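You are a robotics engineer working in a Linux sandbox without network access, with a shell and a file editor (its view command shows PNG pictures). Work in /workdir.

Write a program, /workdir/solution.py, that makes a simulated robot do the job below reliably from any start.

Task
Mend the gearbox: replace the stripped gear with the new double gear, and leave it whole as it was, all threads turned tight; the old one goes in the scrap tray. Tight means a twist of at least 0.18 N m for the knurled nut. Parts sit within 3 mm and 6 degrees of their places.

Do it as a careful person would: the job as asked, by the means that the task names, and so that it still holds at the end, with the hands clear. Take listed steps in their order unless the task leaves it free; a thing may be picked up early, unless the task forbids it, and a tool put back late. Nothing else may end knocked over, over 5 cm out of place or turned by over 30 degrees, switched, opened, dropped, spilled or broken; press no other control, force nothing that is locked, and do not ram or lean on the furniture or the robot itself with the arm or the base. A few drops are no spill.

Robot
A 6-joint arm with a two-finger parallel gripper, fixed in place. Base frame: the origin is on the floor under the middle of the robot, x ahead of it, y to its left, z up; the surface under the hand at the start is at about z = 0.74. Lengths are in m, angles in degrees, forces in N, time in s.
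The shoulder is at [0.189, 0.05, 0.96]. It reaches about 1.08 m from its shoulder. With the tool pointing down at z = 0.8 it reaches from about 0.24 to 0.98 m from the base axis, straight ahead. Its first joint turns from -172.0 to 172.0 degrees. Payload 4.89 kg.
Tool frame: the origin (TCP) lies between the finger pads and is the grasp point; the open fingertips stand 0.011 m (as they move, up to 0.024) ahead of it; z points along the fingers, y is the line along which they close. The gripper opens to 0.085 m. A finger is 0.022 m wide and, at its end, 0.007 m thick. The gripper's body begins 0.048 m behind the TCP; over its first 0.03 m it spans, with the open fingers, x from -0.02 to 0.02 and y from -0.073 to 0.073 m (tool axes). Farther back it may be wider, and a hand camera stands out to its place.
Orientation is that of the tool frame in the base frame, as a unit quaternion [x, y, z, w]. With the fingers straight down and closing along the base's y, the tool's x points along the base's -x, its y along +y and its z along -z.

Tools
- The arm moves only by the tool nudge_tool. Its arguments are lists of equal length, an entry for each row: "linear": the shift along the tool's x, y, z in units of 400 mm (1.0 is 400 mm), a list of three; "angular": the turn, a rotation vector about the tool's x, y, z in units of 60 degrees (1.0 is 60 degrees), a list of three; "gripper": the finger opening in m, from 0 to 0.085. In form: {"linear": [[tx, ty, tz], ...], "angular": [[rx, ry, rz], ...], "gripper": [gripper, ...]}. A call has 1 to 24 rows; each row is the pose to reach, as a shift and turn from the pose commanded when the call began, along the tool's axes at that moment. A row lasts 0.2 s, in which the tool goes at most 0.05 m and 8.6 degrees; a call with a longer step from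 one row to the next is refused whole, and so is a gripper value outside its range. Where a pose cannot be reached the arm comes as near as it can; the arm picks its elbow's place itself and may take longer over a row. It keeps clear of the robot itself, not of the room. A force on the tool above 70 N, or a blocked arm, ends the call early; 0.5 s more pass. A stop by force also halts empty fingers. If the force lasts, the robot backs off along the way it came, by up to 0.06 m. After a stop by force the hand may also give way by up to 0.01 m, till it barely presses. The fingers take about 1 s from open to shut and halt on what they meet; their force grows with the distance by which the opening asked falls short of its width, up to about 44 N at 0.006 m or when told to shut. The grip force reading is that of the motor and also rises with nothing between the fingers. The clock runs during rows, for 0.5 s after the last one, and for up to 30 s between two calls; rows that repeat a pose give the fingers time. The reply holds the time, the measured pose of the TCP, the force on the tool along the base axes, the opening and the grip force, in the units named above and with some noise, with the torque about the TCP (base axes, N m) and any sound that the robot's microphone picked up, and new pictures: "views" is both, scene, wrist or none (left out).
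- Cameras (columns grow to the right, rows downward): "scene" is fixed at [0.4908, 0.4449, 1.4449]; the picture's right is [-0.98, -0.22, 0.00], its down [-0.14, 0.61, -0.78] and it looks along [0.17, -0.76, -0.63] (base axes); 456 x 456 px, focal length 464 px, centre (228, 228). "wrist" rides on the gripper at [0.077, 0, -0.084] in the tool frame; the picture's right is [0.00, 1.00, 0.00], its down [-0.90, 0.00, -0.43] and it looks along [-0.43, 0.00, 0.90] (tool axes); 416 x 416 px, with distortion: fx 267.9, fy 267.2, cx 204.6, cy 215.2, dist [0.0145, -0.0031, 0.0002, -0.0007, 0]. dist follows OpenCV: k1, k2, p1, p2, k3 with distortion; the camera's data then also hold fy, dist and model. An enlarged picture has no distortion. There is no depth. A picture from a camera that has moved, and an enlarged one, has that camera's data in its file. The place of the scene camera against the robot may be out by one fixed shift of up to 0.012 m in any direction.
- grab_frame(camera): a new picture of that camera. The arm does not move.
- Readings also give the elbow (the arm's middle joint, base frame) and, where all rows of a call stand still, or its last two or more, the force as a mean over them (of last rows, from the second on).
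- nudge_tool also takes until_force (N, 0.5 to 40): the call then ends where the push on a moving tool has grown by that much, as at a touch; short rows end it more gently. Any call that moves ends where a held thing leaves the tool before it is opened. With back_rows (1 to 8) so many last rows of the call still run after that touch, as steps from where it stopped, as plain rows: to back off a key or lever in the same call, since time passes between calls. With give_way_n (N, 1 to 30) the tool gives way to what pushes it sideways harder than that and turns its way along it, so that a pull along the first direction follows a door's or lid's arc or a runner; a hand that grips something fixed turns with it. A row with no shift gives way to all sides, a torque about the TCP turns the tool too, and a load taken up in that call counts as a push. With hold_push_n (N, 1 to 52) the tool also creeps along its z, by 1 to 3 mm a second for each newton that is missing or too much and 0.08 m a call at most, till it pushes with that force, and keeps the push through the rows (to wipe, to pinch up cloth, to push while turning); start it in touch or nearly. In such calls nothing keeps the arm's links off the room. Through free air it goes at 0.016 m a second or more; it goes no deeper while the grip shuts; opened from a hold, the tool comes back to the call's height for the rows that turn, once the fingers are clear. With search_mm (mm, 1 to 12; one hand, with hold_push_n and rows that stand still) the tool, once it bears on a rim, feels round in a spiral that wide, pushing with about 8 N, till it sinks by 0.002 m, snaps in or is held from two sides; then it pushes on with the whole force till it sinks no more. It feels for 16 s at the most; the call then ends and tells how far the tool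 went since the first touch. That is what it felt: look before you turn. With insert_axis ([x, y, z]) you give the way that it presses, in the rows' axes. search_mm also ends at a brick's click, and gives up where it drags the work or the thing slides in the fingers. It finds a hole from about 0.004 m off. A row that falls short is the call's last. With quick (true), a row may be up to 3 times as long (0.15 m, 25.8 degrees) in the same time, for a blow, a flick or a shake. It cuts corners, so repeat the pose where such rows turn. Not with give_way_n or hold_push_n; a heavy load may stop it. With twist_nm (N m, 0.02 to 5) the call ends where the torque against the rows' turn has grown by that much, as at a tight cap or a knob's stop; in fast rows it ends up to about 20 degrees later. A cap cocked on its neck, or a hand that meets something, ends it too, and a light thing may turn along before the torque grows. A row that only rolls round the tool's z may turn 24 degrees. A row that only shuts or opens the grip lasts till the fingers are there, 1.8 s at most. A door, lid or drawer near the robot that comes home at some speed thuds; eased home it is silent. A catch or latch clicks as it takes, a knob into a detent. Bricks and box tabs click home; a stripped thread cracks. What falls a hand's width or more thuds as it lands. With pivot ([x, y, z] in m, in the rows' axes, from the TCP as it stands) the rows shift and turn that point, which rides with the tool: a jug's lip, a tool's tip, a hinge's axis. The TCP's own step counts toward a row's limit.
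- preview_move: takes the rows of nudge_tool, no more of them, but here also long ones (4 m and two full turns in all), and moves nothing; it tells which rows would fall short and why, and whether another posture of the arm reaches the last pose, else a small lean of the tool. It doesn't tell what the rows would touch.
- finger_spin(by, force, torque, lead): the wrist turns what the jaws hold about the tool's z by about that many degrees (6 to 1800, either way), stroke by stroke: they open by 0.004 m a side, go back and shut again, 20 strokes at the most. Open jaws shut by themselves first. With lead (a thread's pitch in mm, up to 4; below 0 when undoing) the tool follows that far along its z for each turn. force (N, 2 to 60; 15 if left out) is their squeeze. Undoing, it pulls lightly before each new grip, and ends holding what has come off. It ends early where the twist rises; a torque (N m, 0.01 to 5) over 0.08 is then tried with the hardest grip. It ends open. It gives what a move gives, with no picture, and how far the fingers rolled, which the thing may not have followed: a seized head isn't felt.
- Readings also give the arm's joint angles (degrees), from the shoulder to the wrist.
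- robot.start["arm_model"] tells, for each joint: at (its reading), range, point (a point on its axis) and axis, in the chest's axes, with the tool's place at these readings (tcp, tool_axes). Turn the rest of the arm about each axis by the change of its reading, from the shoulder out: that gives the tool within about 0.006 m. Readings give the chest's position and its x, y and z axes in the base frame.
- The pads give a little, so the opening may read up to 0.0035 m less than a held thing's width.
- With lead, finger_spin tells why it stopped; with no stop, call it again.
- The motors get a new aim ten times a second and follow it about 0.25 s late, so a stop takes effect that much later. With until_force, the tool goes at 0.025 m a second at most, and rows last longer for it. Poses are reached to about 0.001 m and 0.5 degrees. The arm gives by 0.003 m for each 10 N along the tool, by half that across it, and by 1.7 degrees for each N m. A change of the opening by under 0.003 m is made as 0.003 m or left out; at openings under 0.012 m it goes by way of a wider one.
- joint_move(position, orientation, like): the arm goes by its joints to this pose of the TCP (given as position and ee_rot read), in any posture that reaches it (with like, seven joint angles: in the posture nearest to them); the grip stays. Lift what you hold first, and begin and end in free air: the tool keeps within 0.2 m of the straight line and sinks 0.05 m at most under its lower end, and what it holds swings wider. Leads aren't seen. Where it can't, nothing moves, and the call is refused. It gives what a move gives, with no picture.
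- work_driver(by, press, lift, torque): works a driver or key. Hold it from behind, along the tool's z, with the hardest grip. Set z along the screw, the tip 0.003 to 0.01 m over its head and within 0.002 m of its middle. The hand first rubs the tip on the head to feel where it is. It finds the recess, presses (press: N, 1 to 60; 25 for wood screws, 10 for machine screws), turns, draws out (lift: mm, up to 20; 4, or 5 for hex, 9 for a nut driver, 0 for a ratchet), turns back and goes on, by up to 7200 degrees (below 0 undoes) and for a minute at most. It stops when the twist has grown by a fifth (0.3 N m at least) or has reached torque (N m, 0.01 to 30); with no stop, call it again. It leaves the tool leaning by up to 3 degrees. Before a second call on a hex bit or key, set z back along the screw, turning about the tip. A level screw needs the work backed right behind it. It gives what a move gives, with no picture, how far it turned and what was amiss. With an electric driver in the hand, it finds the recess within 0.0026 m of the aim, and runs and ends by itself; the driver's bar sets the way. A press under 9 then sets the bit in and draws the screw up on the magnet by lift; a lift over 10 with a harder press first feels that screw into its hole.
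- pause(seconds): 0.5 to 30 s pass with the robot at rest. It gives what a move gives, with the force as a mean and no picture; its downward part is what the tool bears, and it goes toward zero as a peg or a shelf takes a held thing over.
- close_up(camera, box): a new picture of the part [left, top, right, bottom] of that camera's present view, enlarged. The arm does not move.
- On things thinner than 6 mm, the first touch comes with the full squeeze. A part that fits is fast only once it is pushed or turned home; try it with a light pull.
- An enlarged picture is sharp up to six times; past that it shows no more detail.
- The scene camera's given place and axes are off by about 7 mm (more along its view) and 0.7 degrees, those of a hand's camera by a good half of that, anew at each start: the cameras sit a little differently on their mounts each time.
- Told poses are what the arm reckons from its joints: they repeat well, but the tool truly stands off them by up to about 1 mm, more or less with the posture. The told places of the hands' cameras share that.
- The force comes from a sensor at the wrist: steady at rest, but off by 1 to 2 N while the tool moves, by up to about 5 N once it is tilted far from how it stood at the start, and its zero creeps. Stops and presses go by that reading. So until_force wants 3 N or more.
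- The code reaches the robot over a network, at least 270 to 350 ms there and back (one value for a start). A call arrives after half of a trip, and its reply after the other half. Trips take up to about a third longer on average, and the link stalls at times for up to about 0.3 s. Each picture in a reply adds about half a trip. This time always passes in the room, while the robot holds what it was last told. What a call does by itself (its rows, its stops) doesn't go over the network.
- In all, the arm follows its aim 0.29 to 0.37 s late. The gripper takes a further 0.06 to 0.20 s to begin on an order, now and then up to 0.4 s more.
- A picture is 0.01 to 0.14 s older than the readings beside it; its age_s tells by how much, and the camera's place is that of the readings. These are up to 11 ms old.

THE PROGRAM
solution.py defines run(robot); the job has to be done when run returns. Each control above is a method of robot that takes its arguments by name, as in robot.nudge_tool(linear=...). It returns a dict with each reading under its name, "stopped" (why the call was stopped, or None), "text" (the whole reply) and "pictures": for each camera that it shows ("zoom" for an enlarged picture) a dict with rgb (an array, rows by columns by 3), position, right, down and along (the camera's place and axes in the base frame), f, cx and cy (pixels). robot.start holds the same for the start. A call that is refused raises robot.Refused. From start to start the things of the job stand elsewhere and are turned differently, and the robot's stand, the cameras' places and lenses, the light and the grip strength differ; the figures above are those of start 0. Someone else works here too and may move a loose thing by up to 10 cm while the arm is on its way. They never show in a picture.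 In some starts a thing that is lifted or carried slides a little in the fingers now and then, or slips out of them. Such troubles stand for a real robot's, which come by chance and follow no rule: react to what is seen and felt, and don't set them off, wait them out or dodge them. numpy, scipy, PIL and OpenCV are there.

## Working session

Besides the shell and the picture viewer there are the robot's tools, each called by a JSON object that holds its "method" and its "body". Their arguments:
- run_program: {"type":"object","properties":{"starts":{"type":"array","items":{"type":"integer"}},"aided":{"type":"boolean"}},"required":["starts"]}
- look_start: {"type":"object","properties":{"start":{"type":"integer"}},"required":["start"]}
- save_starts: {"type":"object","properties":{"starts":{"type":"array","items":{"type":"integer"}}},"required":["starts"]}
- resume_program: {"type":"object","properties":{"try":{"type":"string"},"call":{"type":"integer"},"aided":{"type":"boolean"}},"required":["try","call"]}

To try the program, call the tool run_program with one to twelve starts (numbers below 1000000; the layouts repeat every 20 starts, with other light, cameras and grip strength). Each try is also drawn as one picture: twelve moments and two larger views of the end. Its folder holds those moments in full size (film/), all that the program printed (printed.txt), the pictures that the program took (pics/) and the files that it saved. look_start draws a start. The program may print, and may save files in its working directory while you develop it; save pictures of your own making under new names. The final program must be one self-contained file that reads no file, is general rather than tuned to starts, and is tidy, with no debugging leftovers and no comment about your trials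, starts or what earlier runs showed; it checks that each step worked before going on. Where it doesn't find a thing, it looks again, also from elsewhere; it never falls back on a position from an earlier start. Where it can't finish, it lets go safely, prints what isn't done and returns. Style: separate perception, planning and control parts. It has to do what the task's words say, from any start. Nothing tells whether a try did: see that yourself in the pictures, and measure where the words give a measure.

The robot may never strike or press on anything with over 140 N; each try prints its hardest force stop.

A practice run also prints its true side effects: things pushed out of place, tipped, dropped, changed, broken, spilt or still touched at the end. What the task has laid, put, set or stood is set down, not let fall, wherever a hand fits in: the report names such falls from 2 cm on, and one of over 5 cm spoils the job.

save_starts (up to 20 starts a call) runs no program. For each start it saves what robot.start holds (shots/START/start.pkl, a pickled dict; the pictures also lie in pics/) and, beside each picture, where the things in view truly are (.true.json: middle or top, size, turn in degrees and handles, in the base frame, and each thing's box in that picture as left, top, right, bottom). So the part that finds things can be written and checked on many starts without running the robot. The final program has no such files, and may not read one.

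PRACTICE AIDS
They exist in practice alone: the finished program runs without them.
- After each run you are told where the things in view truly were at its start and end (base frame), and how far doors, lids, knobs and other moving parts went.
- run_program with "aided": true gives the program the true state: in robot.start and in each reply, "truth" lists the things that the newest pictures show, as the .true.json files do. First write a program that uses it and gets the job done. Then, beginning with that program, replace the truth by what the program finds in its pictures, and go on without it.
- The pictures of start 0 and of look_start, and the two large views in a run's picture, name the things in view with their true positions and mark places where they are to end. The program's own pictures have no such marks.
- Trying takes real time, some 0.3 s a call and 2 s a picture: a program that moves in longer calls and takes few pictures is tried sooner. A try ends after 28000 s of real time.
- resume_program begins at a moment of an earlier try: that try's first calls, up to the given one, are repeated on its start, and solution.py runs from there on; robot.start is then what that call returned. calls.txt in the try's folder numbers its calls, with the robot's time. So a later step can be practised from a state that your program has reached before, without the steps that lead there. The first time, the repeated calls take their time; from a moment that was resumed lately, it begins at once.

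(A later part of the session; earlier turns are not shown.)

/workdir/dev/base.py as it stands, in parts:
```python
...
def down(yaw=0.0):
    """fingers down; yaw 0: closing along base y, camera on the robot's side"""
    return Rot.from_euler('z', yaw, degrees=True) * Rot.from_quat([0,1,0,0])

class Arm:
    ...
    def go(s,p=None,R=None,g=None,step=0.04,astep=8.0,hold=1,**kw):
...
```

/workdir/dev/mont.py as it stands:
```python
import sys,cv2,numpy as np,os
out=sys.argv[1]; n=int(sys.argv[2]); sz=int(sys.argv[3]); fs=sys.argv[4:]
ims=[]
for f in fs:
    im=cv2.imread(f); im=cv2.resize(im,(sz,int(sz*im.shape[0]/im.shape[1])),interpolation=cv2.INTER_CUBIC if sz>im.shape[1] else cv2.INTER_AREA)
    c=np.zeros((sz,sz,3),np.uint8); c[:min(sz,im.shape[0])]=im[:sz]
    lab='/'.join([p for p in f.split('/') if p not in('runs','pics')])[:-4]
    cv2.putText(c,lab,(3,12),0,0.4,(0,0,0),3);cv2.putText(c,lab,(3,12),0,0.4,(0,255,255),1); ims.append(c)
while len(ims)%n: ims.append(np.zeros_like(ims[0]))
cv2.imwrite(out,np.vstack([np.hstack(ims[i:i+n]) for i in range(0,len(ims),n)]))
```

```bash
cd /workdir; ls runs; cut -c1-330 runs/005_start2/printed.txt | grep -v '^    \['; ls runs/005_start2/pics/*zoom.png
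```

```text
002_start2
003_start2
004_start2
005_start2
t: 451.7 | position: [0.6352, -0.4262, 0.8574] | ee_rot: [0.764, -0.646, -0.003, -0.001] | ft_force: [-0.1, 0.3, -0.4] | torque: [-0.05, -0.03, 0.01] | opening: 0.026 | grasp_force: 40.7 | fingers rolled: -720.0 | strokes: 5 | stopped: it has come off its thread and is still held
t: 460.5 | position: [0.7255, -0.4271, 0.7784] | ee_rot: [0.708, -0.706, -0.001, -0.002] | ft_force: [0.1, 0.1, 0.1] | torque: [-0.03, 0.0, 0.02] | opening: 0.026 | grasp_force: 40.8 | stopped in row 6: the force on the tool changed by as much as was asked; the commanded pose now lies on the row's line, as far along as the tool 
t: 472.5 | position: [0.6344, -0.4996, 0.8333] | ee_rot: [0.708, -0.706, -0.001, -0.002] | ft_force: [0.0, 0.0, 0.0] | mean force: [0.01, 0.09, -0.17] | torque: [0.0, -0.01, 0.05] | opening: 0.0279 | grasp_force: 41.1
t: 476.1 | position: [0.6343, -0.4993, 0.8602] | ee_rot: [0.708, -0.706, -0.001, -0.002] | ft_force: [0.1, 0.4, -0.9] | torque: [-0.05, 0.01, 0.02] | opening: 0.0279 | grasp_force: 41.2
t: 486.3 | position: [0.5244, -0.4988, 0.782] | ee_rot: [0.708, -0.706, -0.001, -0.002] | ft_force: [0.1, 0.4, 1.2] | torque: [-0.1, -0.01, 0.02] | opening: 0.0279 | grasp_force: 40.9 | stopped in row 12: the force on the tool changed by as much as was asked; the commanded pose now lies on the row's line, as far along as the too
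t: 501.6 | position: [0.635, -0.5326, 0.8342] | ee_rot: [0.708, -0.706, -0.001, -0.002] | ft_force: [0.3, 0.1, 0.7] | mean force: [0.15, 0.13, 0.75] | torque: [-0.02, 0.04, 0.03] | opening: 0.0141 | grasp_force: 40.9
t: 505.2 | position: [0.6349, -0.5325, 0.86] | ee_rot: [0.708, -0.706, -0.001, -0.002] | ft_force: [-0.1, 0.7, -0.5] | torque: [-0.11, -0.01, 0.01] | opening: 0.0141 | grasp_force: 40.3
t: 514.0 | position: [0.7249, -0.5005, 0.786] | ee_rot: [0.708, -0.706, -0.001, -0.002] | ft_force: [0.5, 0.3, 0.3] | torque: [-0.05, 0.04, 0.04] | opening: 0.0141 | grasp_force: 41.0 | stopped in row 10: the force on the tool changed by as much as was asked; the commanded pose now lies on the row's line, as far along as the too
t: 528.9 | position: [0.6349, -0.4959, 0.8211] | ee_rot: [0.708, -0.706, -0.001, -0.002] | ft_force: [0.0, 0.2, -0.3] | mean force: [0.01, 0.32, -0.26] | torque: [-0.04, -0.01, 0.04] | opening: 0.0229 | grasp_force: 40.6
t: 532.7 | position: [0.6353, -0.4963, 0.8503] | ee_rot: [0.708, -0.706, -0.001, -0.002] | ft_force: [-0.7, -0.1, -0.6] | torque: [0.0, -0.1, 0.03] | opening: 0.0229 | grasp_force: 40.5
t: 541.8 | position: [0.661, -0.2951, 0.7867] | ee_rot: [0.708, -0.706, -0.001, -0.002] | ft_force: [0.2, 0.2, 0.6] | torque: [-0.04, 0.02, 0.05] | opening: 0.0229 | grasp_force: 41.4 | stopped in row 9: the force on the tool changed by as much as was asked; the commanded pose now lies on the row's line, as far along as the tool
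runs/005_start2/pics/062_zoom.png
runs/005_start2/pics/070_zoom.png
runs/005_start2/pics/074_zoom.png
runs/005_start2/pics/079_zoom.png
runs/005_start2/pics/083_zoom.png
runs/005_start2/pics/089_zoom.png
runs/005_start2/pics/091_zoom.png
runs/005_start2/pics/096_zoom.png
runs/005_start2/pics/100_zoom.png
runs/005_start2/pics/108_zoom.png
runs/005_start2/pics/110_zoom.png
runs/005_start2/pics/115_zoom.png
runs/005_start2/pics/119_zoom.png
runs/005_start2/pics/127_zoom.png
runs/005_start2/pics/129_zoom.png
runs/005_start2/pics/133_zoom.png
```

```bash
cd /workdir; P=runs/005_start2/pics; python3 dev/mont.py dev/m.png 4 480 $(ls $P/*zoom.png); tail -36 runs/005_start2/calls.txt | tr '\n' ';'
```

```text
79 506.6 s nudge_tool;80 506.9 s grab_frame;81 507.5 s close_up;82 509.4 s nudge_tool;83 511.0 s nudge_tool;84 514.0 s nudge_tool;85 516.5 s nudge_tool;86 518.3 s nudge_tool;87 520.5 s nudge_tool;88 520.8 s grab_frame;89 521.3 s close_up;90 521.9 s grab_frame;91 522.4 s close_up;92 524.0 s nudge_tool;93 525.9 s nudge_tool;94 528.9 s nudge_tool;95 529.2 s grab_frame;96 529.8 s close_up;97 532.7 s nudge_tool;98 534.1 s nudge_tool;99 534.5 s grab_frame;100 535.0 s close_up;101 537.6 s nudge_tool;102 539.2 s nudge_tool;103 541.8 s nudge_tool;104 544.2 s nudge_tool;105 546.0 s nudge_tool;106 548.4 s nudge_tool;107 548.8 s grab_frame;108 549.3 s close_up;109 549.8 s grab_frame;110 550.4 s close_up;111 554.1 s nudge_tool;112 556.1 s nudge_tool;113 556.5 s grab_frame;114 557.1 s close_up;
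```

View /workdir/dev/m.png

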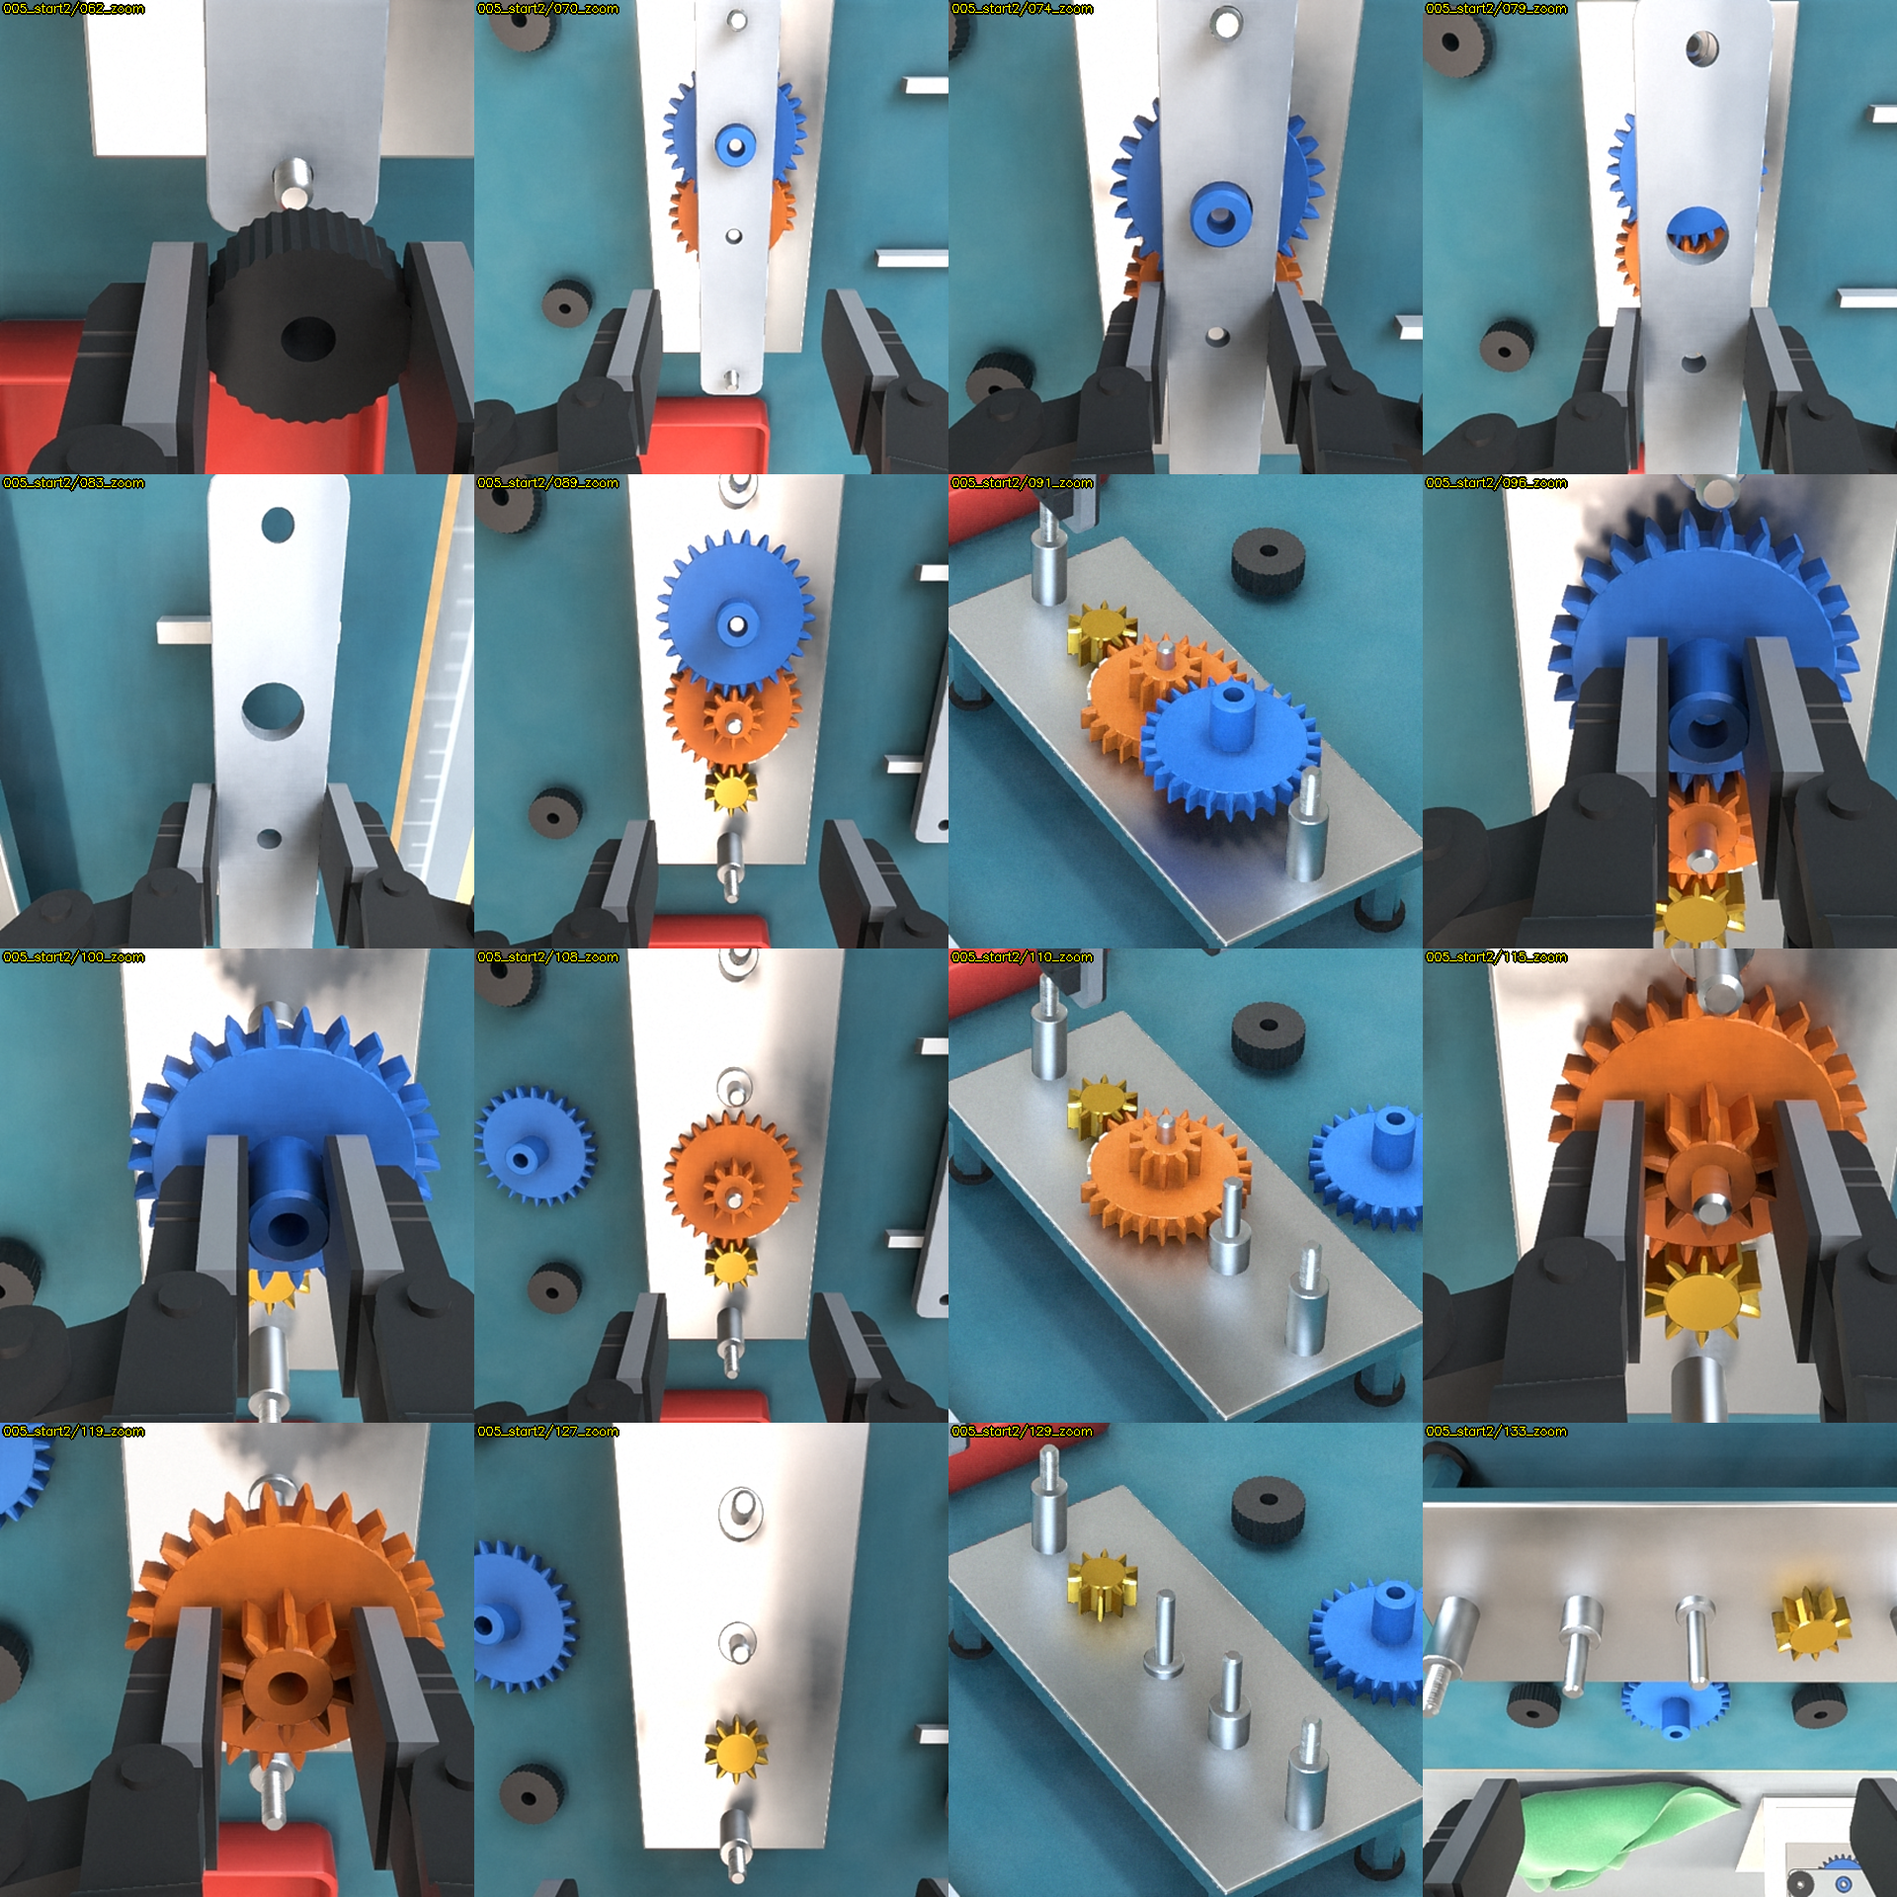

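```bash
cd /workdir
cat dev/base.py > solution.py; cat >> solution.py <<'E'

def short(r):
    return ' | '.join(l for l in r['text'].split('\n') if not l.startswith(('chest','elbow','joint')))
def run(robot):
    a=Arm(robot)
    c=np.array([0.635,-0.5,0.0])
    def zoom(pt,half,cam='wrist'):
        v=robot.grab_frame(camera=cam)['pictures'][cam]
        d=np.array(pt)-v['position']; W=v['rgb'].shape[0]
        u=v['cx']+v['f']*d@v['right']/(d@v['along']); w=v['cy']+v['f']*d@v['down']/(d@v['along'])
        u=np.clip(u,half,W-half); w=np.clip(w,half,W-half)
        r=robot.close_up(camera=cam,box=[int(u-half),int(w-half),int(u-half)+2*half,int(w-half)+2*half])
    def P(x,y,z): return c+[x,y,z]
    def look(pt,yaw,h,half,tilt=0,back=0.0):
        R=down(yaw)*Rot.from_euler('y',-tilt,degrees=True)
        cam=np.array(pt)+[0,0,h]+down(yaw).apply([back,0,0])
        a.go(cam-R.apply([0.077,0,-0.084]),R,hold=2); zoom(pt,half)
    a.go(P(0,0,0.93),down(0))
    for yaw,h,half,tilt,back in [(90,0.25,120,0,0.04),(0,0.25,120,0,0.04),(-90,0.25,120,0,0.04),(-180,0.25,120,0,0.04),(-90,0.36,85,0,0.0),(-90,0.2,110,25,0.15),(0,0.18,140,25,0.15)]:
        look(P(0,0,0.785),yaw,h,half,tilt,back)
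    a.go(P(0,0,0.93),down(0))
    for pt,yaw in [(P(0.048,-0.211,0.76),0),(P(0.048,-0.211,0.76),-90),(P(0.09,0,0.76),-90),(P(0.09,0,0.76),0),(P(0.09,0.073,0.76),-90),(P(0.09,0.073,0.76),0)]:
        look(pt,yaw,0.22,55,0,0.0 if yaw else 0.077)
    look(P(-0.11,0,0.763),-90,0.24,120,0,0.04); look(P(-0.11,0,0.763),0,0.24,120,0,0.04)
    a.go(P(0,0,0.90),down(-90),hold=3)
    p0=np.array(a.last['position']); print('cmd',a.p,'got',p0)
    for ax in range(3):
        for d in [0.2,0.2,0.2,0.2,0.2,-0.2,-0.2,-0.2,-0.2,-0.2,0.5,-0.5,1,-1]:
            t=a.p.copy(); t[ax]+=d/1000; r=a.go(t,hold=1)
            print(ax,d,np.round((np.array(r['position'])-a.p)*1000,1),end='; ')
        print()
    for k in range(6):
        t=a.p+np.random.uniform(-0.02,0.02,3); r=a.go(t,hold=1); e=[np.round((np.array(r['position'])-a.p)*1000,1)]
        r=robot.pause(seconds=0.5); e.append(np.round((np.array(r['position'])-a.p)*1000,1))
        r=robot.pause(seconds=2); e.append(np.round((np.array(r['position'])-a.p)*1000,1)); print(e,r['ee_rot'])
E
```

```text
(no output)
```

{"method": "resume_program", "body": {"try": "005_start2", "call": 114, "aided": true}}

```text
start 2: the program ran to its end; ended at 724 s after 108 calls; force stops 0; side effects: none; picture: runs/006_start2/film.png
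truly, at the start (base frame, m): double gear middle [0.683, -0.711, 0.76], turned -56.0 degrees; output gear middle [0.635, -0.533, 0.811], turned -90.0 degrees; bearing bridge middle [0.635, -0.5, 0.814], turned -90.0 degrees; knurled nut middle [0.635, -0.427, 0.825], turned -90.0 degrees; knurled nut middle [0.635, -0.573, 0.825], turned -90.0 degrees; stripped gear middle [0.635, -0.496, 0.798], turned -90.0 degrees; scrap tray top [0.66, -0.295, 0.754], turned -90.0 degrees; scrap tray middle [0.66, -0.295, 0.763], turned -90.0 degrees; motor pinion middle [0.635, -0.46, 0.791], turned to 0.0 degrees (shut 0.0, open 360.0); gearbox frame middle [0.635, -0.5, 0.788], turned -90.0 degrees; gearbox project board middle [0.645, -0.5, 0.749], turned -90.0 degrees; control knob middle [0.741, 0.037, 0.752], turned -90.0 degrees; fuse middle [0.795, 0.028, 0.753], turned -90.0 degrees; gearbox leaflet middle [0.957, -0.22, 0.873], turned -89.0 degrees
truly, at the end (base frame, m): double gear middle [0.683, -0.711, 0.76], turned -56.0 degrees; output gear middle [0.725, -0.5, 0.763], turned -90.0 degrees; bearing bridge middle [0.525, -0.499, 0.763], turned -90.0 degrees; knurled nut middle [0.726, -0.428, 0.757], turned -90.0 degrees; knurled nut middle [0.726, -0.572, 0.757], turned -89.0 degrees; stripped gear middle [0.661, -0.296, 0.764], turned -90.0 degrees; scrap tray top [0.66, -0.295, 0.754], turned -90.0 degrees; gearbox frame middle [0.635, -0.5, 0.788], turned -90.0 degrees; motor pinion middle [0.635, -0.46, 0.791], turned to 0.0 degrees (shut 0.0, open 360.0); gearbox project board middle [0.645, -0.5, 0.749], turned -90.0 degrees
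truly, parts that move: motor pinion turns from 0 (shut) to 360 (open) degrees: 0 at the start, 0 to 0 on the way, 0 at the end
cmd [ 0.635 -0.5    0.9  ] got [ 0.3809 -0.6966  0.9045]
0 0.2 [-254.3 -196.6    4.5]; 0 0.2 [-254.5 -196.6    4.5]; 0 0.2 [-254.7 -196.6    4.5]; 0 0.2 [-254.9 -196.6    4.5]; 0 0.2 [-255.4 -195.4    4.7]; 0 -0.2 [-255.2 -195.4    4.7]; 0 -0.2 [-254.7 -196.4    4.8]; 0 -0.2 [-254.5 -196.4    4.8]; 0 -0.2 [-254.3 -196.4    4.8]; 0 -0.2 [-254.1 -196.4    4.8]; 0 0.5 [-254.6 -196.4    4.8]; 0 -0.5 [-254.1 -196.4    4.8]; 0 1 [-255.1 -196.4    4.8]; 0 -1 [-254.1 -196.4    4.8]; 
1 0.2 [-254.1 -196.6    4.8]; 1 0.2 [-254.1 -196.8    4.8]; 1 0.2 [-255.6 -197.3    4.7]; 1 0.2 [-255.6 -197.4    4.7]; 1 0.2 [-255.6 -197.6    4.7]; 1 -0.2 [-255.6 -197.4    4.7]; 1 -0.2 [-255.6 -197.2    4.7]; 1 -0.2 [-255.6 -197.     4.7]; 1 -0.2 [-254.5 -197.4    4.7]; 1 -0.2 [-254.5 -197.2    4.7]; 1 0.5 [-254.5 -197.7    4.7]; 1 -0.5 [-254.5 -197.2    4.7]; 1 1 [-255.6 -197.7    4.6]; 1 -1 [-254.5 -197.     4.8]; 
2 0.2 [-254.6 -197.     4.6]; 2 0.2 [-254.6 -197.     4.4]; 2 0.2 [-254.6 -197.     4.2]; 2 0.2 [-254.2 -196.3    4.8]; 2 0.2 [-254.2 -196.3    4.6]; 2 -0.2 [-254.2 -196.3    4.8]; 2 -0.2 [-254.3 -196.3    5. ]; 2 -0.2 [-254.2 -196.3    5.2]; 2 -0.2 [-254.2 -196.3    5.4]; 2 -0.2 [-254.1 -196.2    4.6]; 2 0.5 [-254.1 -196.3    5. ]; 2 -0.5 [-254.2 -196.4    4.4]; 2 1 [-254.2 -196.3    4.6]; 2 -1 [-254.  -196.4    4.4]; 
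[array([-254.3, -175.5,    4.5]), array([-254.3, -175.5,    4.4]), array([-254.3, -175.5,    4.5])] [0.037, 0.999, -0.004, 0.002]
[array([-273.9, -191.8,    5.2]), array([-273.8, -191.7,    5.1]), array([-273.8, -191.7,    5.1])] [0.037, 0.999, -0.004, 0.002]
[array([-268.1, -191.4,    4.4]), array([-268.2, -191.4,    4.3]), array([-268.2, -191.4,    4.3])] [0.037, 0.999, -0.004, 0.002]
[array([-267.2, -200.2,    5. ]), array([-267.2, -200.2,    5.1]), array([-267.2, -200.2,    5.1])] [0.037, 0.999, -0.003, 0.002]
[array([-275.7, -225.4,    4.7]), array([-275.6, -225.3,    4.8]), array([-275.6, -225.3,    4.8])] [0.037, 0.999, -0.003, 0.002]
[array([-281.4, -222.1,    4.6]), array([-281.4, -222.1,    4.8]), array([-281.4, -222.1,    4.8])] [0.037, 0.999, -0.003, 0.002]
```

```bash
cd /workdir; P=runs/006_start2/pics; python3 dev/mont.py dev/m.png 5 380 $(ls $P/*zoom.png | tail -15)
```

```text
(no output)
```

View /workdir/dev/m.png

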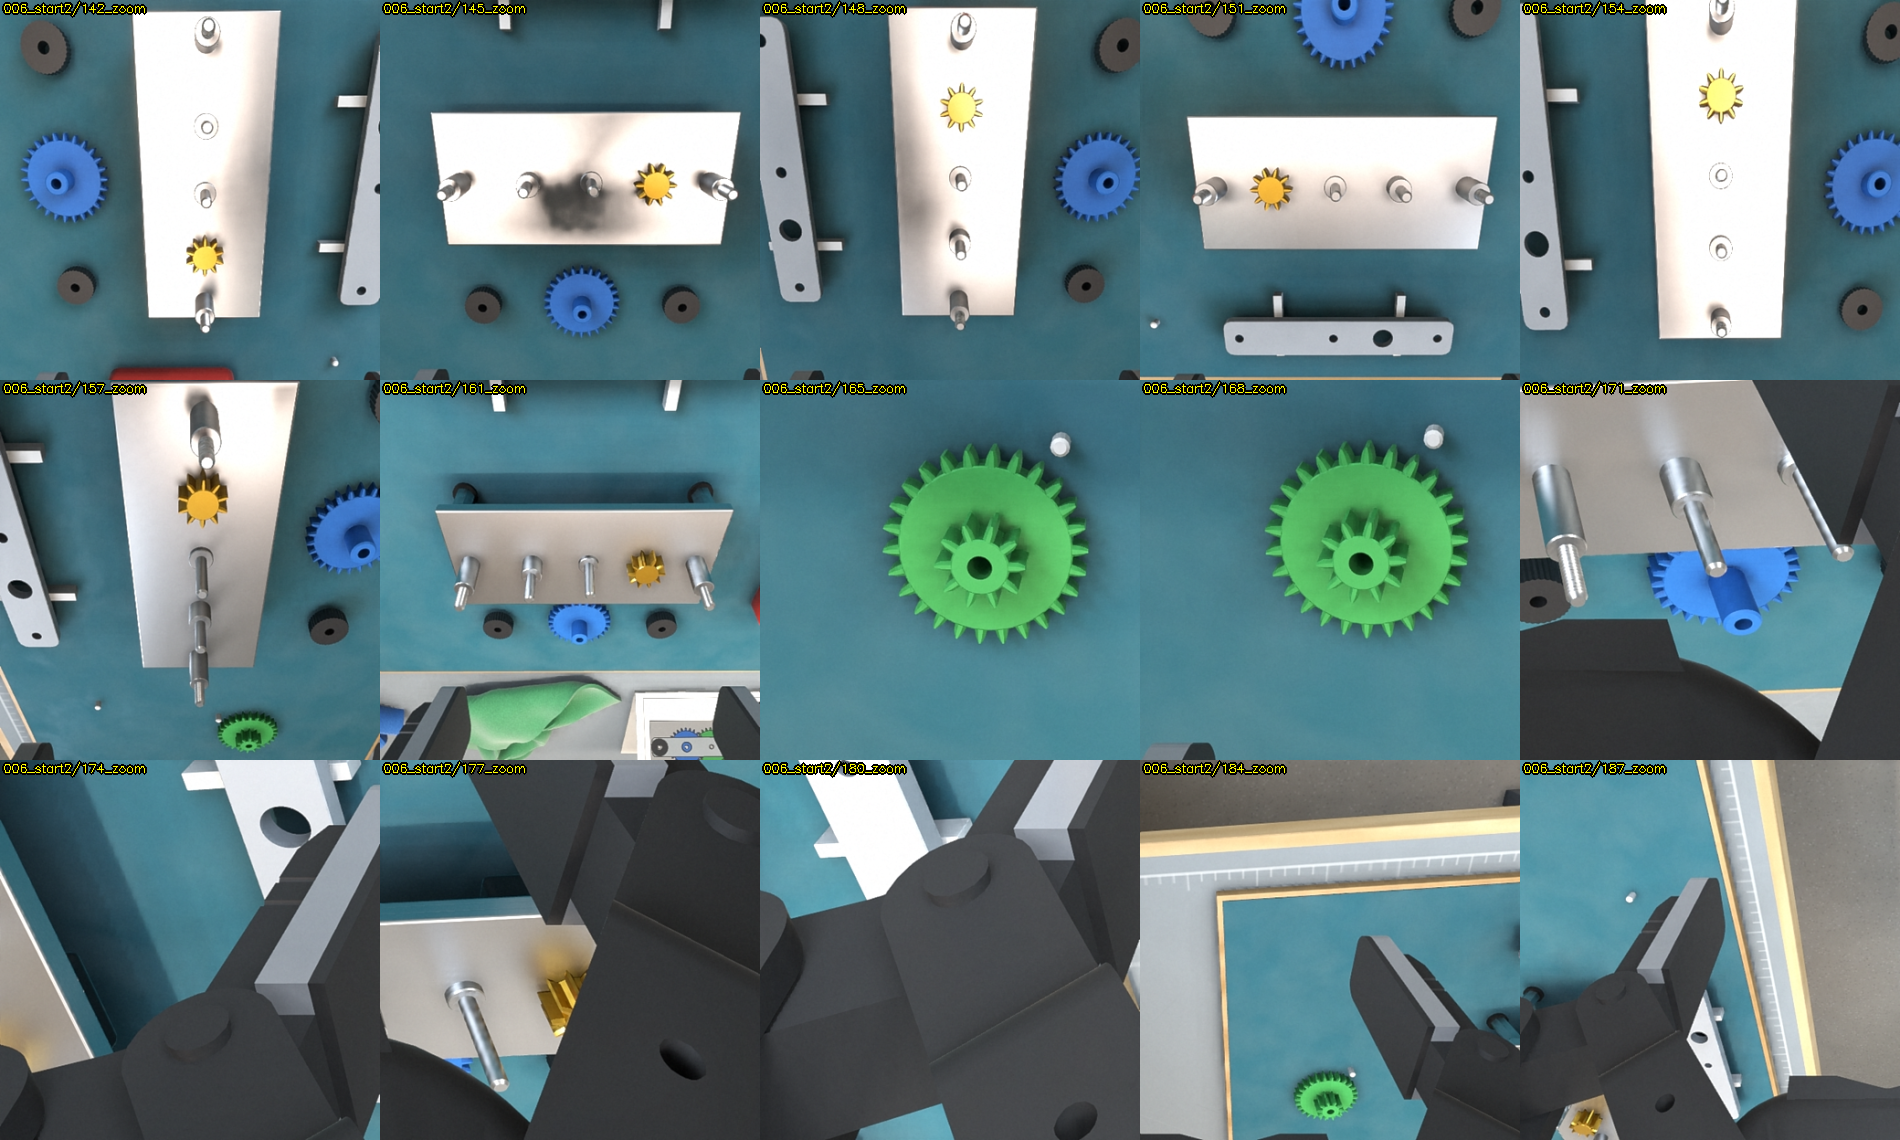

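```bash
cd /workdir; cat > dev/k.py <<'E'
import pickle, json, numpy as np
from scipy.spatial.transform import Rotation as Rot
np.set_printoptions(precision=3,suppress=True,linewidth=200)
for s in range(20):
    d=pickle.load(open(f'shots/{s}/start.pkl','rb')); m=d['arm_model']; P=np.array(m['point'])
    t={}
    for c in ('scene','wrist'):
        for th in json.load(open(f'shots/{s}/pics/000_{c}.true.json'))['things']: t[th['name']]=th
    g=np.array(t['double gear']['centre']); b=np.array(t['bearing bridge']['centre'])
    w=d['pictures']['wrist']; R=Rot.from_quat(d['ee_rot'])
    print(s,P[0],'gear r %.3f'%np.linalg.norm((g-P[0])[:2]),'rel',(g-b)[:2],'tilt',t['double gear']['tilt'],'nut r %.3f'%np.linalg.norm((b-[0,.073,0]-P[0])[:2]),'cam',R.inv().apply(w['position']-np.array(d['position'])),R.inv().apply(w['along']),w['f'],w['rgb'].shape[0],np.array(w.get('dist',[0]))[:2],d['pictures']['scene']['rgb'].shape[0],d['pictures']['scene'].get('dist'))
E
python3 dev/k.py; python3 -c "
import json
for n in (161,165,168,171): print(json.load(open('/workdir/runs/006_start2/pics/%d_zoom.json'%n)))"
```

```text
0 [0.06 0.   0.  ] gear r 0.765 rel [-0.011 -0.217] tilt 0 nut r 0.674 cam [ 0.077  0.001 -0.085] [-0.43  -0.001  0.903] 267.9 416 [ 0.015 -0.003] 456 None
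1 [0.06 0.   0.  ] gear r 0.897 rel [ 0.023 -0.254] tilt 0 nut r 0.727 cam [ 0.079  0.    -0.084] [-0.429 -0.003  0.903] 267.9 416 [ 0.015 -0.003] 456 None
2 [0.06 0.   0.  ] gear r 0.945 rel [ 0.048 -0.211] tilt 0 nut r 0.812 cam [ 0.078  0.    -0.085] [-0.428  0.     0.904] 267.9 416 [ 0.015 -0.003] 456 None
3 [0.06 0.   0.  ] gear r 0.866 rel [ 0.089 -0.156] tilt 0 nut r 0.745 cam [ 0.077  0.001 -0.085] [-0.431  0.002  0.902] 267.9 416 [ 0.015 -0.003] 456 None
4 [0.06 0.   0.  ] gear r 0.863 rel [-0.005 -0.248] tilt 0 nut r 0.745 cam [ 0.077  0.    -0.085] [-0.429  0.002  0.903] 267.9 416 [ 0.015 -0.003] 456 None
5 [0.06 0.   0.  ] gear r 0.954 rel [ 0.015 -0.269] tilt 0 nut r 0.783 cam [ 0.077  0.001 -0.085] [-0.432 -0.     0.902] 267.9 416 [ 0.015 -0.003] 456 None
6 [0.06 0.   0.  ] gear r 0.917 rel [-0.013 -0.174] tilt 0 nut r 0.848 cam [ 0.078  0.    -0.084] [-0.432 -0.003  0.902] 267.9 416 [ 0.015 -0.003] 456 None
7 [0.06 0.   0.  ] gear r 0.870 rel [ 0.016 -0.277] tilt 0 nut r 0.685 cam [ 0.077 -0.001 -0.085] [-0.43   0.001  0.903] 267.9 416 [ 0.015 -0.003] 456 None
8 [0.06 0.   0.  ] gear r 1.017 rel [ 0.08  -0.228] tilt 0 nut r 0.848 cam [ 0.077  0.001 -0.085] [-0.43  -0.     0.903] 267.9 416 [ 0.015 -0.003] 456 None
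9 [0.06 0.   0.  ] gear r 0.780 rel [-0.048 -0.208] tilt 0 nut r 0.685 cam [ 0.078  0.    -0.085] [-0.428  0.     0.904] 267.9 416 [ 0.015 -0.003] 456 None
10 [0.06 0.   0.  ] gear r 0.765 rel [ 0.065 -0.192] tilt 0 nut r 0.636 cam [ 0.077  0.    -0.085] [-0.431  0.001  0.902] 267.9 416 [ 0.015 -0.003] 456 None
11 [0.06 0.   0.  ] gear r 0.931 rel [ 0.107 -0.183] tilt 0 nut r 0.777 cam [ 0.076  0.    -0.085] [-0.43   0.001  0.903] 267.9 416 [ 0.015 -0.003] 456 None
12 [0.06 0.   0.  ] gear r 0.789 rel [-0.062 -0.2  ] tilt 0 nut r 0.745 cam [ 0.076  0.    -0.085] [-0.433 -0.002  0.901] 267.9 416 [ 0.015 -0.003] 456 None
13 [0.06 0.   0.  ] gear r 0.815 rel [-0.08  -0.197] tilt 1 nut r 0.777 cam [ 0.077 -0.001 -0.085] [-0.43  -0.     0.903] 267.9 416 [ 0.015 -0.003] 456 None
14 [0.06 0.   0.  ] gear r 0.677 rel [-0.038 -0.167] tilt 0 nut r 0.636 cam [ 0.077 -0.    -0.085] [-0.431  0.001  0.902] 267.9 416 [ 0.015 -0.003] 456 None
15 [0.06 0.   0.  ] gear r 0.772 rel [ 0.024 -0.143] tilt 0 nut r 0.707 cam [ 0.077 -0.001 -0.085] [-0.43  -0.002  0.903] 267.9 416 [ 0.015 -0.003] 456 None
16 [0.06 0.   0.  ] gear r 0.847 rel [ 0.093 -0.129] tilt 0 nut r 0.741 cam [ 0.077  0.001 -0.085] [-0.43  -0.     0.903] 267.9 416 [ 0.015 -0.003] 456 None
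17 [0.06 0.   0.  ] gear r 0.797 rel [ 0.048 -0.242] tilt 0 nut r 0.636 cam [ 0.076 -0.    -0.085] [-0.43  -0.002  0.903] 267.9 416 [ 0.015 -0.003] 456 None
18 [0.06 0.   0.  ] gear r 0.707 rel [-0.01  -0.172] tilt 0 nut r 0.636 cam [ 0.077  0.    -0.084] [-0.431 -0.     0.902] 267.9 416 [ 0.015 -0.003] 456 None
19 [0.06 0.   0.  ] gear r 0.852 rel [ 0.119 -0.144] tilt 0 nut r 0.727 cam [ 0.076  0.001 -0.085] [-0.43   0.     0.902] 267.9 416 [ 0.015 -0.003] 456 None
{'position': [0.484, -0.4996, 0.9663], 'right': [-0.0001, 1.0, 0.0024], 'down': [0.6363, -0.0018, 0.7714], 'along': [0.7714, 0.0017, -0.6363], 'f': 398.9, 'cx': 210.0, 'cy': 283.6, 'age_s': 0.047}
{'position': [0.5947, -0.6673, 0.9864], 'right': [0.0012, 1.0, 0.0041], 'down': [0.9013, -0.0027, 0.4331], 'along': [0.4331, 0.0031, -0.9013], 'f': 1011.3, 'cx': 394.4, 'cy': 288.1, 'age_s': 0.031}
{'position': [0.5934, -0.6636, 0.9868], 'right': [0.0704, 0.9975, -0.0037], 'down': [0.9009, -0.062, 0.4294], 'along': [0.4281, -0.0337, -0.9031], 'f': 1011.3, 'cx': 375.7, 'cy': 265.4, 'age_s': 0.043}
{'position': [0.3867, -0.6065, 0.9853], 'right': [0.0705, 0.9975, -0.0037], 'down': [0.9011, -0.0622, 0.4291], 'along': [0.4278, -0.0336, -0.9032], 'f': 1017.4, 'cx': -175.4, 'cy': -343.4, 'age_s': 0.032}
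```

```bash
cd /workdir
cat > dev/vis.py <<'E'
import json, numpy as np, cv2
from scipy.spatial.transform import Rotation as Rot
from scipy.optimize import least_squares
MM=1e-3
def load(path):
    d=json.load(open(path[:-4]+'.json')); d['rgb']=cv2.imread(path)[...,::-1].copy(); return d
class Picture:
    def __init__(s,shot,mount=np.zeros(6)):
        s.rgb=np.asarray(shot['rgb'],np.float32); s.f=shot['f']; s.c=np.array([shot['cx'],shot['cy']])-0.5
        s.told=(np.array(shot['position'],float),Rot.from_matrix(np.column_stack([shot[k] for k in('right','down','along')])))
        s.remount(mount)
    def remount(s,m):
        s.origin=s.told[0]+s.told[1].apply(m[:3]); s.axes=(s.told[1]*Rot.from_rotvec(m[3:6])).as_matrix()
        s.k=1+(m[6] if len(m)>6 else 0)
    def project(s,P):
        q=(P-s.origin)@s.axes; return q[...,:2]/q[...,2:]*s.f*s.k+s.c
    def on_plane(s,uv,z):
        d=np.concatenate([(uv-s.c)/s.f/s.k,np.ones(np.shape(uv)[:-1]+(1,))],-1)@s.axes.T
        return s.origin+d*((z-s.origin[2])/d[...,2:])
def sample(img,uv):
    uv=np.asarray(uv,np.float32); sh=uv.shape[:-1]
    from scipy.ndimage import map_coordinates
    return map_coordinates(img,[uv[...,1],uv[...,0]],order=1,mode='nearest')
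def place(pose,P):
    R=Rot.from_rotvec([pose[4],pose[5],0])*Rot.from_euler('z',pose[3]); return P@R.as_matrix().T+pose[:3]
def rectify(pic,c,half,z,n=600):
    g=np.linspace(-half,half,n); X,Y=np.meshgrid(g,-g); P=np.stack([X+c[0],Y+c[1],np.full_like(X,z)],-1); uv=pic.project(P).astype(np.float32)
    return cv2.remap(pic.rgb,uv[...,0],uv[...,1],cv2.INTER_CUBIC).clip(0,255).astype(np.uint8)
def find_edges(img,uv,n,reach):
    s=np.arange(-reach,reach+.01,.5); t=n[:,::-1]*[1,-1]
    prof=np.mean([sample(img,uv[:,None]+s[None,:,None]*n[:,None]+k*t[:,None]) for k in(-1,0,1)],0)
    g=prof[:,:-2]-prof[:,2:]; i=g.argmax(1).clip(1,g.shape[1]-2); r=np.arange(len(uv))
    a,b,c=g[r,i-1],g[r,i],g[r,i+1]; off=s[i+1]+.5*np.clip((a-c)/(2*np.minimum(a-2*b+c,-1e-6)),-1,1)
    return off,b
E
cat > dev/cal.py <<'E'
import sys; sys.path.insert(0,'dev')
from vis import *
np.set_printoptions(precision=3,suppress=True,linewidth=200)
pics=[Picture(load(f'runs/006_start2/pics/{n}_zoom.png')) for n in (142,145,148,151,154,157,161)]+[Picture(load(f'runs/005_start2/pics/{n}_zoom.png')) for n in (127,133)]
def rect(L,W):
    t=np.linspace(-.95,.95,30); o=np.ones_like(t)
    P=np.vstack([np.c_[t*L,o*W],np.c_[t*L,-o*W],np.c_[o*L,t*W],np.c_[-o*L,t*W]]); N=np.repeat([[0,1],[0,-1],[1,0],[-1,0]],30,0)
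    return np.c_[P,np.zeros(len(P))],np.c_[N,np.zeros(len(P))]
x=np.r_[np.zeros(7),.635,-.5,.785,-np.pi/2,0,0,.086,.038]
for free,reachs in [([0,1,2,3,4,5,7,8,9,10],(16,8,4,3)),([0,1,2,3,4,5,7,8,9,10,11,12,13,14],(3,3)),(list(range(15)),(3,3))]:
  for reach in reachs:
    obs=[]
    for p in pics:
        p.remount(x[:7]); P,N=rect(*x[13:15]); uv=p.project(place(x[7:13],P)); T=np.cross(N,[0,0,1]); t=p.project(place(x[7:13],P+T*1e-4))-uv; n=t[:,::-1]*[1,-1]; n/=np.linalg.norm(n,axis=1)[:,None]
        n*=np.sign(((p.project(place(x[7:13],P+N*1e-4))-uv)*n).sum(1))[:,None]
        img=cv2.GaussianBlur(p.rgb[...,0],(0,0),.8); off,st=find_edges(img,uv,n,reach); ok=(st>10)&(uv>5).all(1)&(uv<410).all(1)
        obs.append((ok,(uv+n*off[:,None])[ok],n[ok]))
    def res(v,split=False):
        y=x.copy(); y[free]=v; out=[]
        for p,(ok,q,n) in zip(pics,obs):
            p.remount(y[:7]); out.append(((p.project(place(y[7:13],rect(*y[13:15])[0][ok]))-q)*n).sum(1))
        return out if split else np.concatenate(out)
    r=least_squares(res,x[free],loss='cauchy',f_scale=max(.3,reach/8),x_scale=1e-3); x[free]=r.x
  print('mount mm',x[:3]*1e3,'deg',np.degrees(x[3:6]),'k',x[6],'\n pose',x[7:10]*1e3,np.degrees(x[10:13]),'size',x[13:]*2e3)
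  print(np.array([np.median(abs(o)) for o in res(r.x,True)]),np.array([np.median(o) for o in res(r.x,True)]))
  if len(free)==14: np.save('dev/cal2.npy',x)
E
python3 dev/cal.py
```

```text
mount mm [-6.624  4.931 -9.273] deg [-0.162 -0.103 -0.12 ] k 0.0 
 pose [ 633.398 -498.937  785.248] [-89.776   0.      0.   ] size [172.  76.]
[0.345 0.205 0.512 0.479 0.55  0.266 0.111 0.195 0.342] [-0.077  0.13   0.296  0.296  0.55   0.214 -0.057  0.087 -0.02 ]
mount mm [-6.766  4.646 -4.51 ] deg [ 0.115 -0.177  0.317] k 0.0 
 pose [ 633.44  -499.061  784.542] [-90.217   0.203  -0.344] size [169.583  74.163]
[0.177 0.321 0.141 0.16  0.05  0.153 0.106 0.252 0.293] [-0.09   0.269  0.035 -0.058  0.036 -0.058  0.029  0.199 -0.192]
mount mm [-6.796  4.49  -3.969] deg [ 0.073 -0.166  0.299] k -0.0030802667731416925 
 pose [ 633.437 -499.046  784.543] [-90.202   0.184  -0.324] size [169.627  74.192]
[0.181 0.307 0.119 0.183 0.084 0.17  0.11  0.226 0.237] [-0.105  0.23   0.041 -0.1    0.036 -0.062  0.008  0.197 -0.108]
```

```bash
cd /workdir; cat > dev/cal.py <<'E'
import sys; sys.path.insert(0,'dev')
from vis import *
np.set_printoptions(precision=3,suppress=True,linewidth=200)
pics=[Picture(load(f'runs/006_start2/pics/{n}_zoom.png')) for n in (142,145,148,151,154,157,161)]+[Picture(load(f'runs/005_start2/pics/{n}_zoom.png')) for n in (127,133)]
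c0=[p.c.copy() for p in pics]
def rect(L,W):
    t=np.linspace(-.95,.95,30); o=np.ones_like(t)
    P=np.vstack([np.c_[t*L,o*W],np.c_[t*L,-o*W],np.c_[o*L,t*W],np.c_[-o*L,t*W]]); N=np.repeat([[0,1],[0,-1],[1,0],[-1,0]],30,0)
    return np.c_[P,np.zeros(len(P))],np.c_[N,np.zeros(len(P))]
x=np.r_[np.zeros(7),.635,-.5,.785,-np.pi/2,0,0,.085,.037,0,0,0,np.zeros(9)]
B=list(range(18,27)); base=[0,1,2,3,4,5,7,8,9,10]
for free,reachs in [(base,(16,8,4,3)),(base+B,(3,3)),(base+B+[11,12],(3,3)),(base+B+[11,12,6],(3,3)),(base+B+[11,12,6,15,16],(3,3)),(base+B+[11,12,6,15,16,17,14],(3,3))]:
  for reach in reachs:
    obs=[]
    for p,c in zip(pics,c0):
        p.remount(x[:7]); P,N=rect(*x[13:15]); uv=p.project(place(x[7:13],P)); T=np.cross(N,[0,0,1]); t=p.project(place(x[7:13],P+T*1e-4))-uv; n=t[:,::-1]*[1,-1]; n/=np.linalg.norm(n,axis=1)[:,None]
        n*=np.sign(((p.project(place(x[7:13],P+N*1e-4))-uv)*n).sum(1))[:,None]
        img=cv2.GaussianBlur(p.rgb[...,0],(0,0),.8); off,st=find_edges(img,uv,n,reach); ok=(st>10)&(uv>5).all(1)&(uv<410).all(1)
        obs.append((ok,(uv+n*off[:,None])[ok],n[ok]))
    def res(v,split=False):
        y=x.copy(); y[free]=v; out=[]
        for i,(p,(ok,q,n)) in enumerate(zip(pics,obs)):
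            p.remount(y[:7]); p.c=c0[i]+y[15:17]*1e3
            uv=p.project(place(y[7:13],rect(*y[13:15])[0][ok])); uv=p.c+(uv-p.c)*[1,1+y[17]]
            out.append(((uv-q)*n).sum(1)+y[18+i]*1e3)
        return out if split else np.concatenate(out)
    r=least_squares(res,x[free],loss='soft_l1',f_scale=max(.3,reach/8),x_scale=1e-3); x[free]=r.x
  print('mount mm',x[:3]*1e3,'deg',np.degrees(x[3:6]),'k %.4f'%x[6],' pose',x[7:10]*1e3,np.degrees(x[10:13]),'size',x[13:15]*2e3,'c',x[15:18]*1e3)
  print('   ',np.array([np.median(abs(o)) for o in res(r.x,True)]),x[18:]*1e3)
  if len(free)==21:
    np.save('dev/cal2.npy',x)
    for o,(ok,_,_) in zip(res(r.x,True),obs):
        f=np.full(120,np.nan); f[ok]=o; print('       ',np.nanmedian(f.reshape(8,15),1))
E
python3 dev/cal.py 2>&1 | grep -v -i warn
```

```text
  f=np.full(120,np.nan); f[ok]=o; print('       ',np.nanmedian(f.reshape(8,15),1))
mount mm [-6.855  4.33  -4.412] deg [ 0.076 -0.149  0.296] k 0.0000  pose [ 633.501 -498.997  784.033] [-90.176   0.      0.   ] size [170.  74.] c [0. 0. 0.]
    [0.277 0.314 0.236 0.269 0.23  0.392 0.444 0.31  0.941] [0. 0. 0. 0. 0. 0. 0. 0. 0.]
mount mm [-6.869  4.519 -5.783] deg [ 0.013 -0.158  0.299] k 0.0000  pose [ 633.486 -498.951  784.181] [-90.189   0.      0.   ] size [170.  74.] c [0. 0. 0.]
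    [0.184 0.211 0.098 0.148 0.134 0.161 0.283 0.202 0.376] [0.787 0.395 0.507 0.646 0.332 0.736 0.55  0.767 1.506]
mount mm [-6.853  4.736 -5.956] deg [ 0.037 -0.171  0.328] k 0.0000  pose [ 633.484 -499.06   784.398] [-90.205   0.218  -0.092] size [170.  74.] c [0. 0. 0.]
    [0.21  0.24  0.131 0.2   0.148 0.126 0.224 0.291 0.261] [0.71  0.372 0.533 0.665 0.3   0.785 0.542 0.708 1.313]
        [-0.114 -0.279  0.108  0.138 -0.392  0.014  0.178  0.245]
        [-0.504  0.143  0.083  0.715  0.106  0.2   -0.286 -0.096]
        [ 0.172  0.264  0.044 -0.256 -0.09   0.01  -0.09  -0.157]
        [ 0.234  0.251 -0.192 -0.184 -0.411 -0.013  0.082  0.133]
        [-0.131 -0.001 -0.219 -0.076  0.217  0.088    nan    nan]
        [ 0.145 -0.207  0.075 -0.115  0.16   0.006    nan    nan]
        [-0.408 -0.102  0.277  0.07   0.14   0.413 -0.018  0.247]
        [-0.026 -0.339 -0.112 -0.232    nan    nan  0.328  0.544]
        [-0.044  0.105 -0.595 -0.528    nan  1.069    nan    nan]
mount mm [-6.856  4.515 -5.145] deg [-0.02  -0.17   0.326] k -0.0045  pose [ 633.486 -499.048  784.398] [-90.2     0.221  -0.075] size [170.  74.] c [0. 0. 0.]
    [0.181 0.249 0.099 0.15  0.176 0.117 0.213 0.248 0.267] [0.793 0.472 0.575 0.741 0.37  0.878 0.596 0.658 1.273]
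mount mm [-6.831  4.798 -5.619] deg [-0.131 -0.165  0.329] k -0.0036  pose [ 633.496 -499.058  784.253] [-90.199   0.215  -0.003] size [170.  74.] c [0.113 1.481 0.   ]
    [0.205 0.246 0.085 0.128 0.091 0.119 0.125 0.161 0.206] [0.811 0.539 0.591 0.789 0.499 0.953 0.671 0.853 1.432]
mount mm [-6.95   6.164 -8.073] deg [-0.655 -0.194  0.375] k -0.0081  pose [ 633.5   -499.108  784.103] [-90.221   0.333   0.102] size [170.     72.664] c [-0.066  5.767 -4.884]
    [0.181 0.176 0.228 0.117 0.085 0.023 0.108 0.037 0.187] [2.794 2.506 2.693 2.729 2.399 3.068 2.322 3.364 3.223]
```

```bash
cd /workdir; cat > dev/geo.py <<'E'
import sys; sys.path.insert(0,'dev')
from vis import *
x=np.load('dev/cal2.npy'); m=x[:6]
def panel(path,c,half,z):
    p=Picture(load(path),m); n=640; im=rectify(p,c,half,z,n)[...,::-1].copy(); s=(n-1)/(2*half)
    for k in np.arange(-40,41,5)*MM:
        u=int(round((k+half)*s)); cv2.line(im,(u,n//2-4),(u,n//2+4),(0,0,255),1); cv2.line(im,(n//2-4,u),(n//2+4,u),(0,0,255),1)
    return im
c=x[7:9]
ims=[panel('runs/006_start2/pics/165_zoom.png',[.6815,-.710],.032,.7575),panel('runs/006_start2/pics/165_zoom.png',[.6815,-.710],.016,.7695),
panel('runs/005_start2/pics/096_zoom.png',c+[0,-.0325],.032,.8055),panel('runs/006_start2/pics/148_zoom.png',c+[0,.04],.016,.7965),
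panel('runs/005_start2/pics/119_zoom.png',c+[0,.004],.016,.8665),panel('runs/005_start2/pics/115_zoom.png',c+[0,.004],.032,.7955)]
cv2.imwrite('dev/m.png',np.vstack([np.hstack(ims[:3]),np.hstack(ims[3:])]))
E
python3 dev/geo.py
```

```text
(no output)
```

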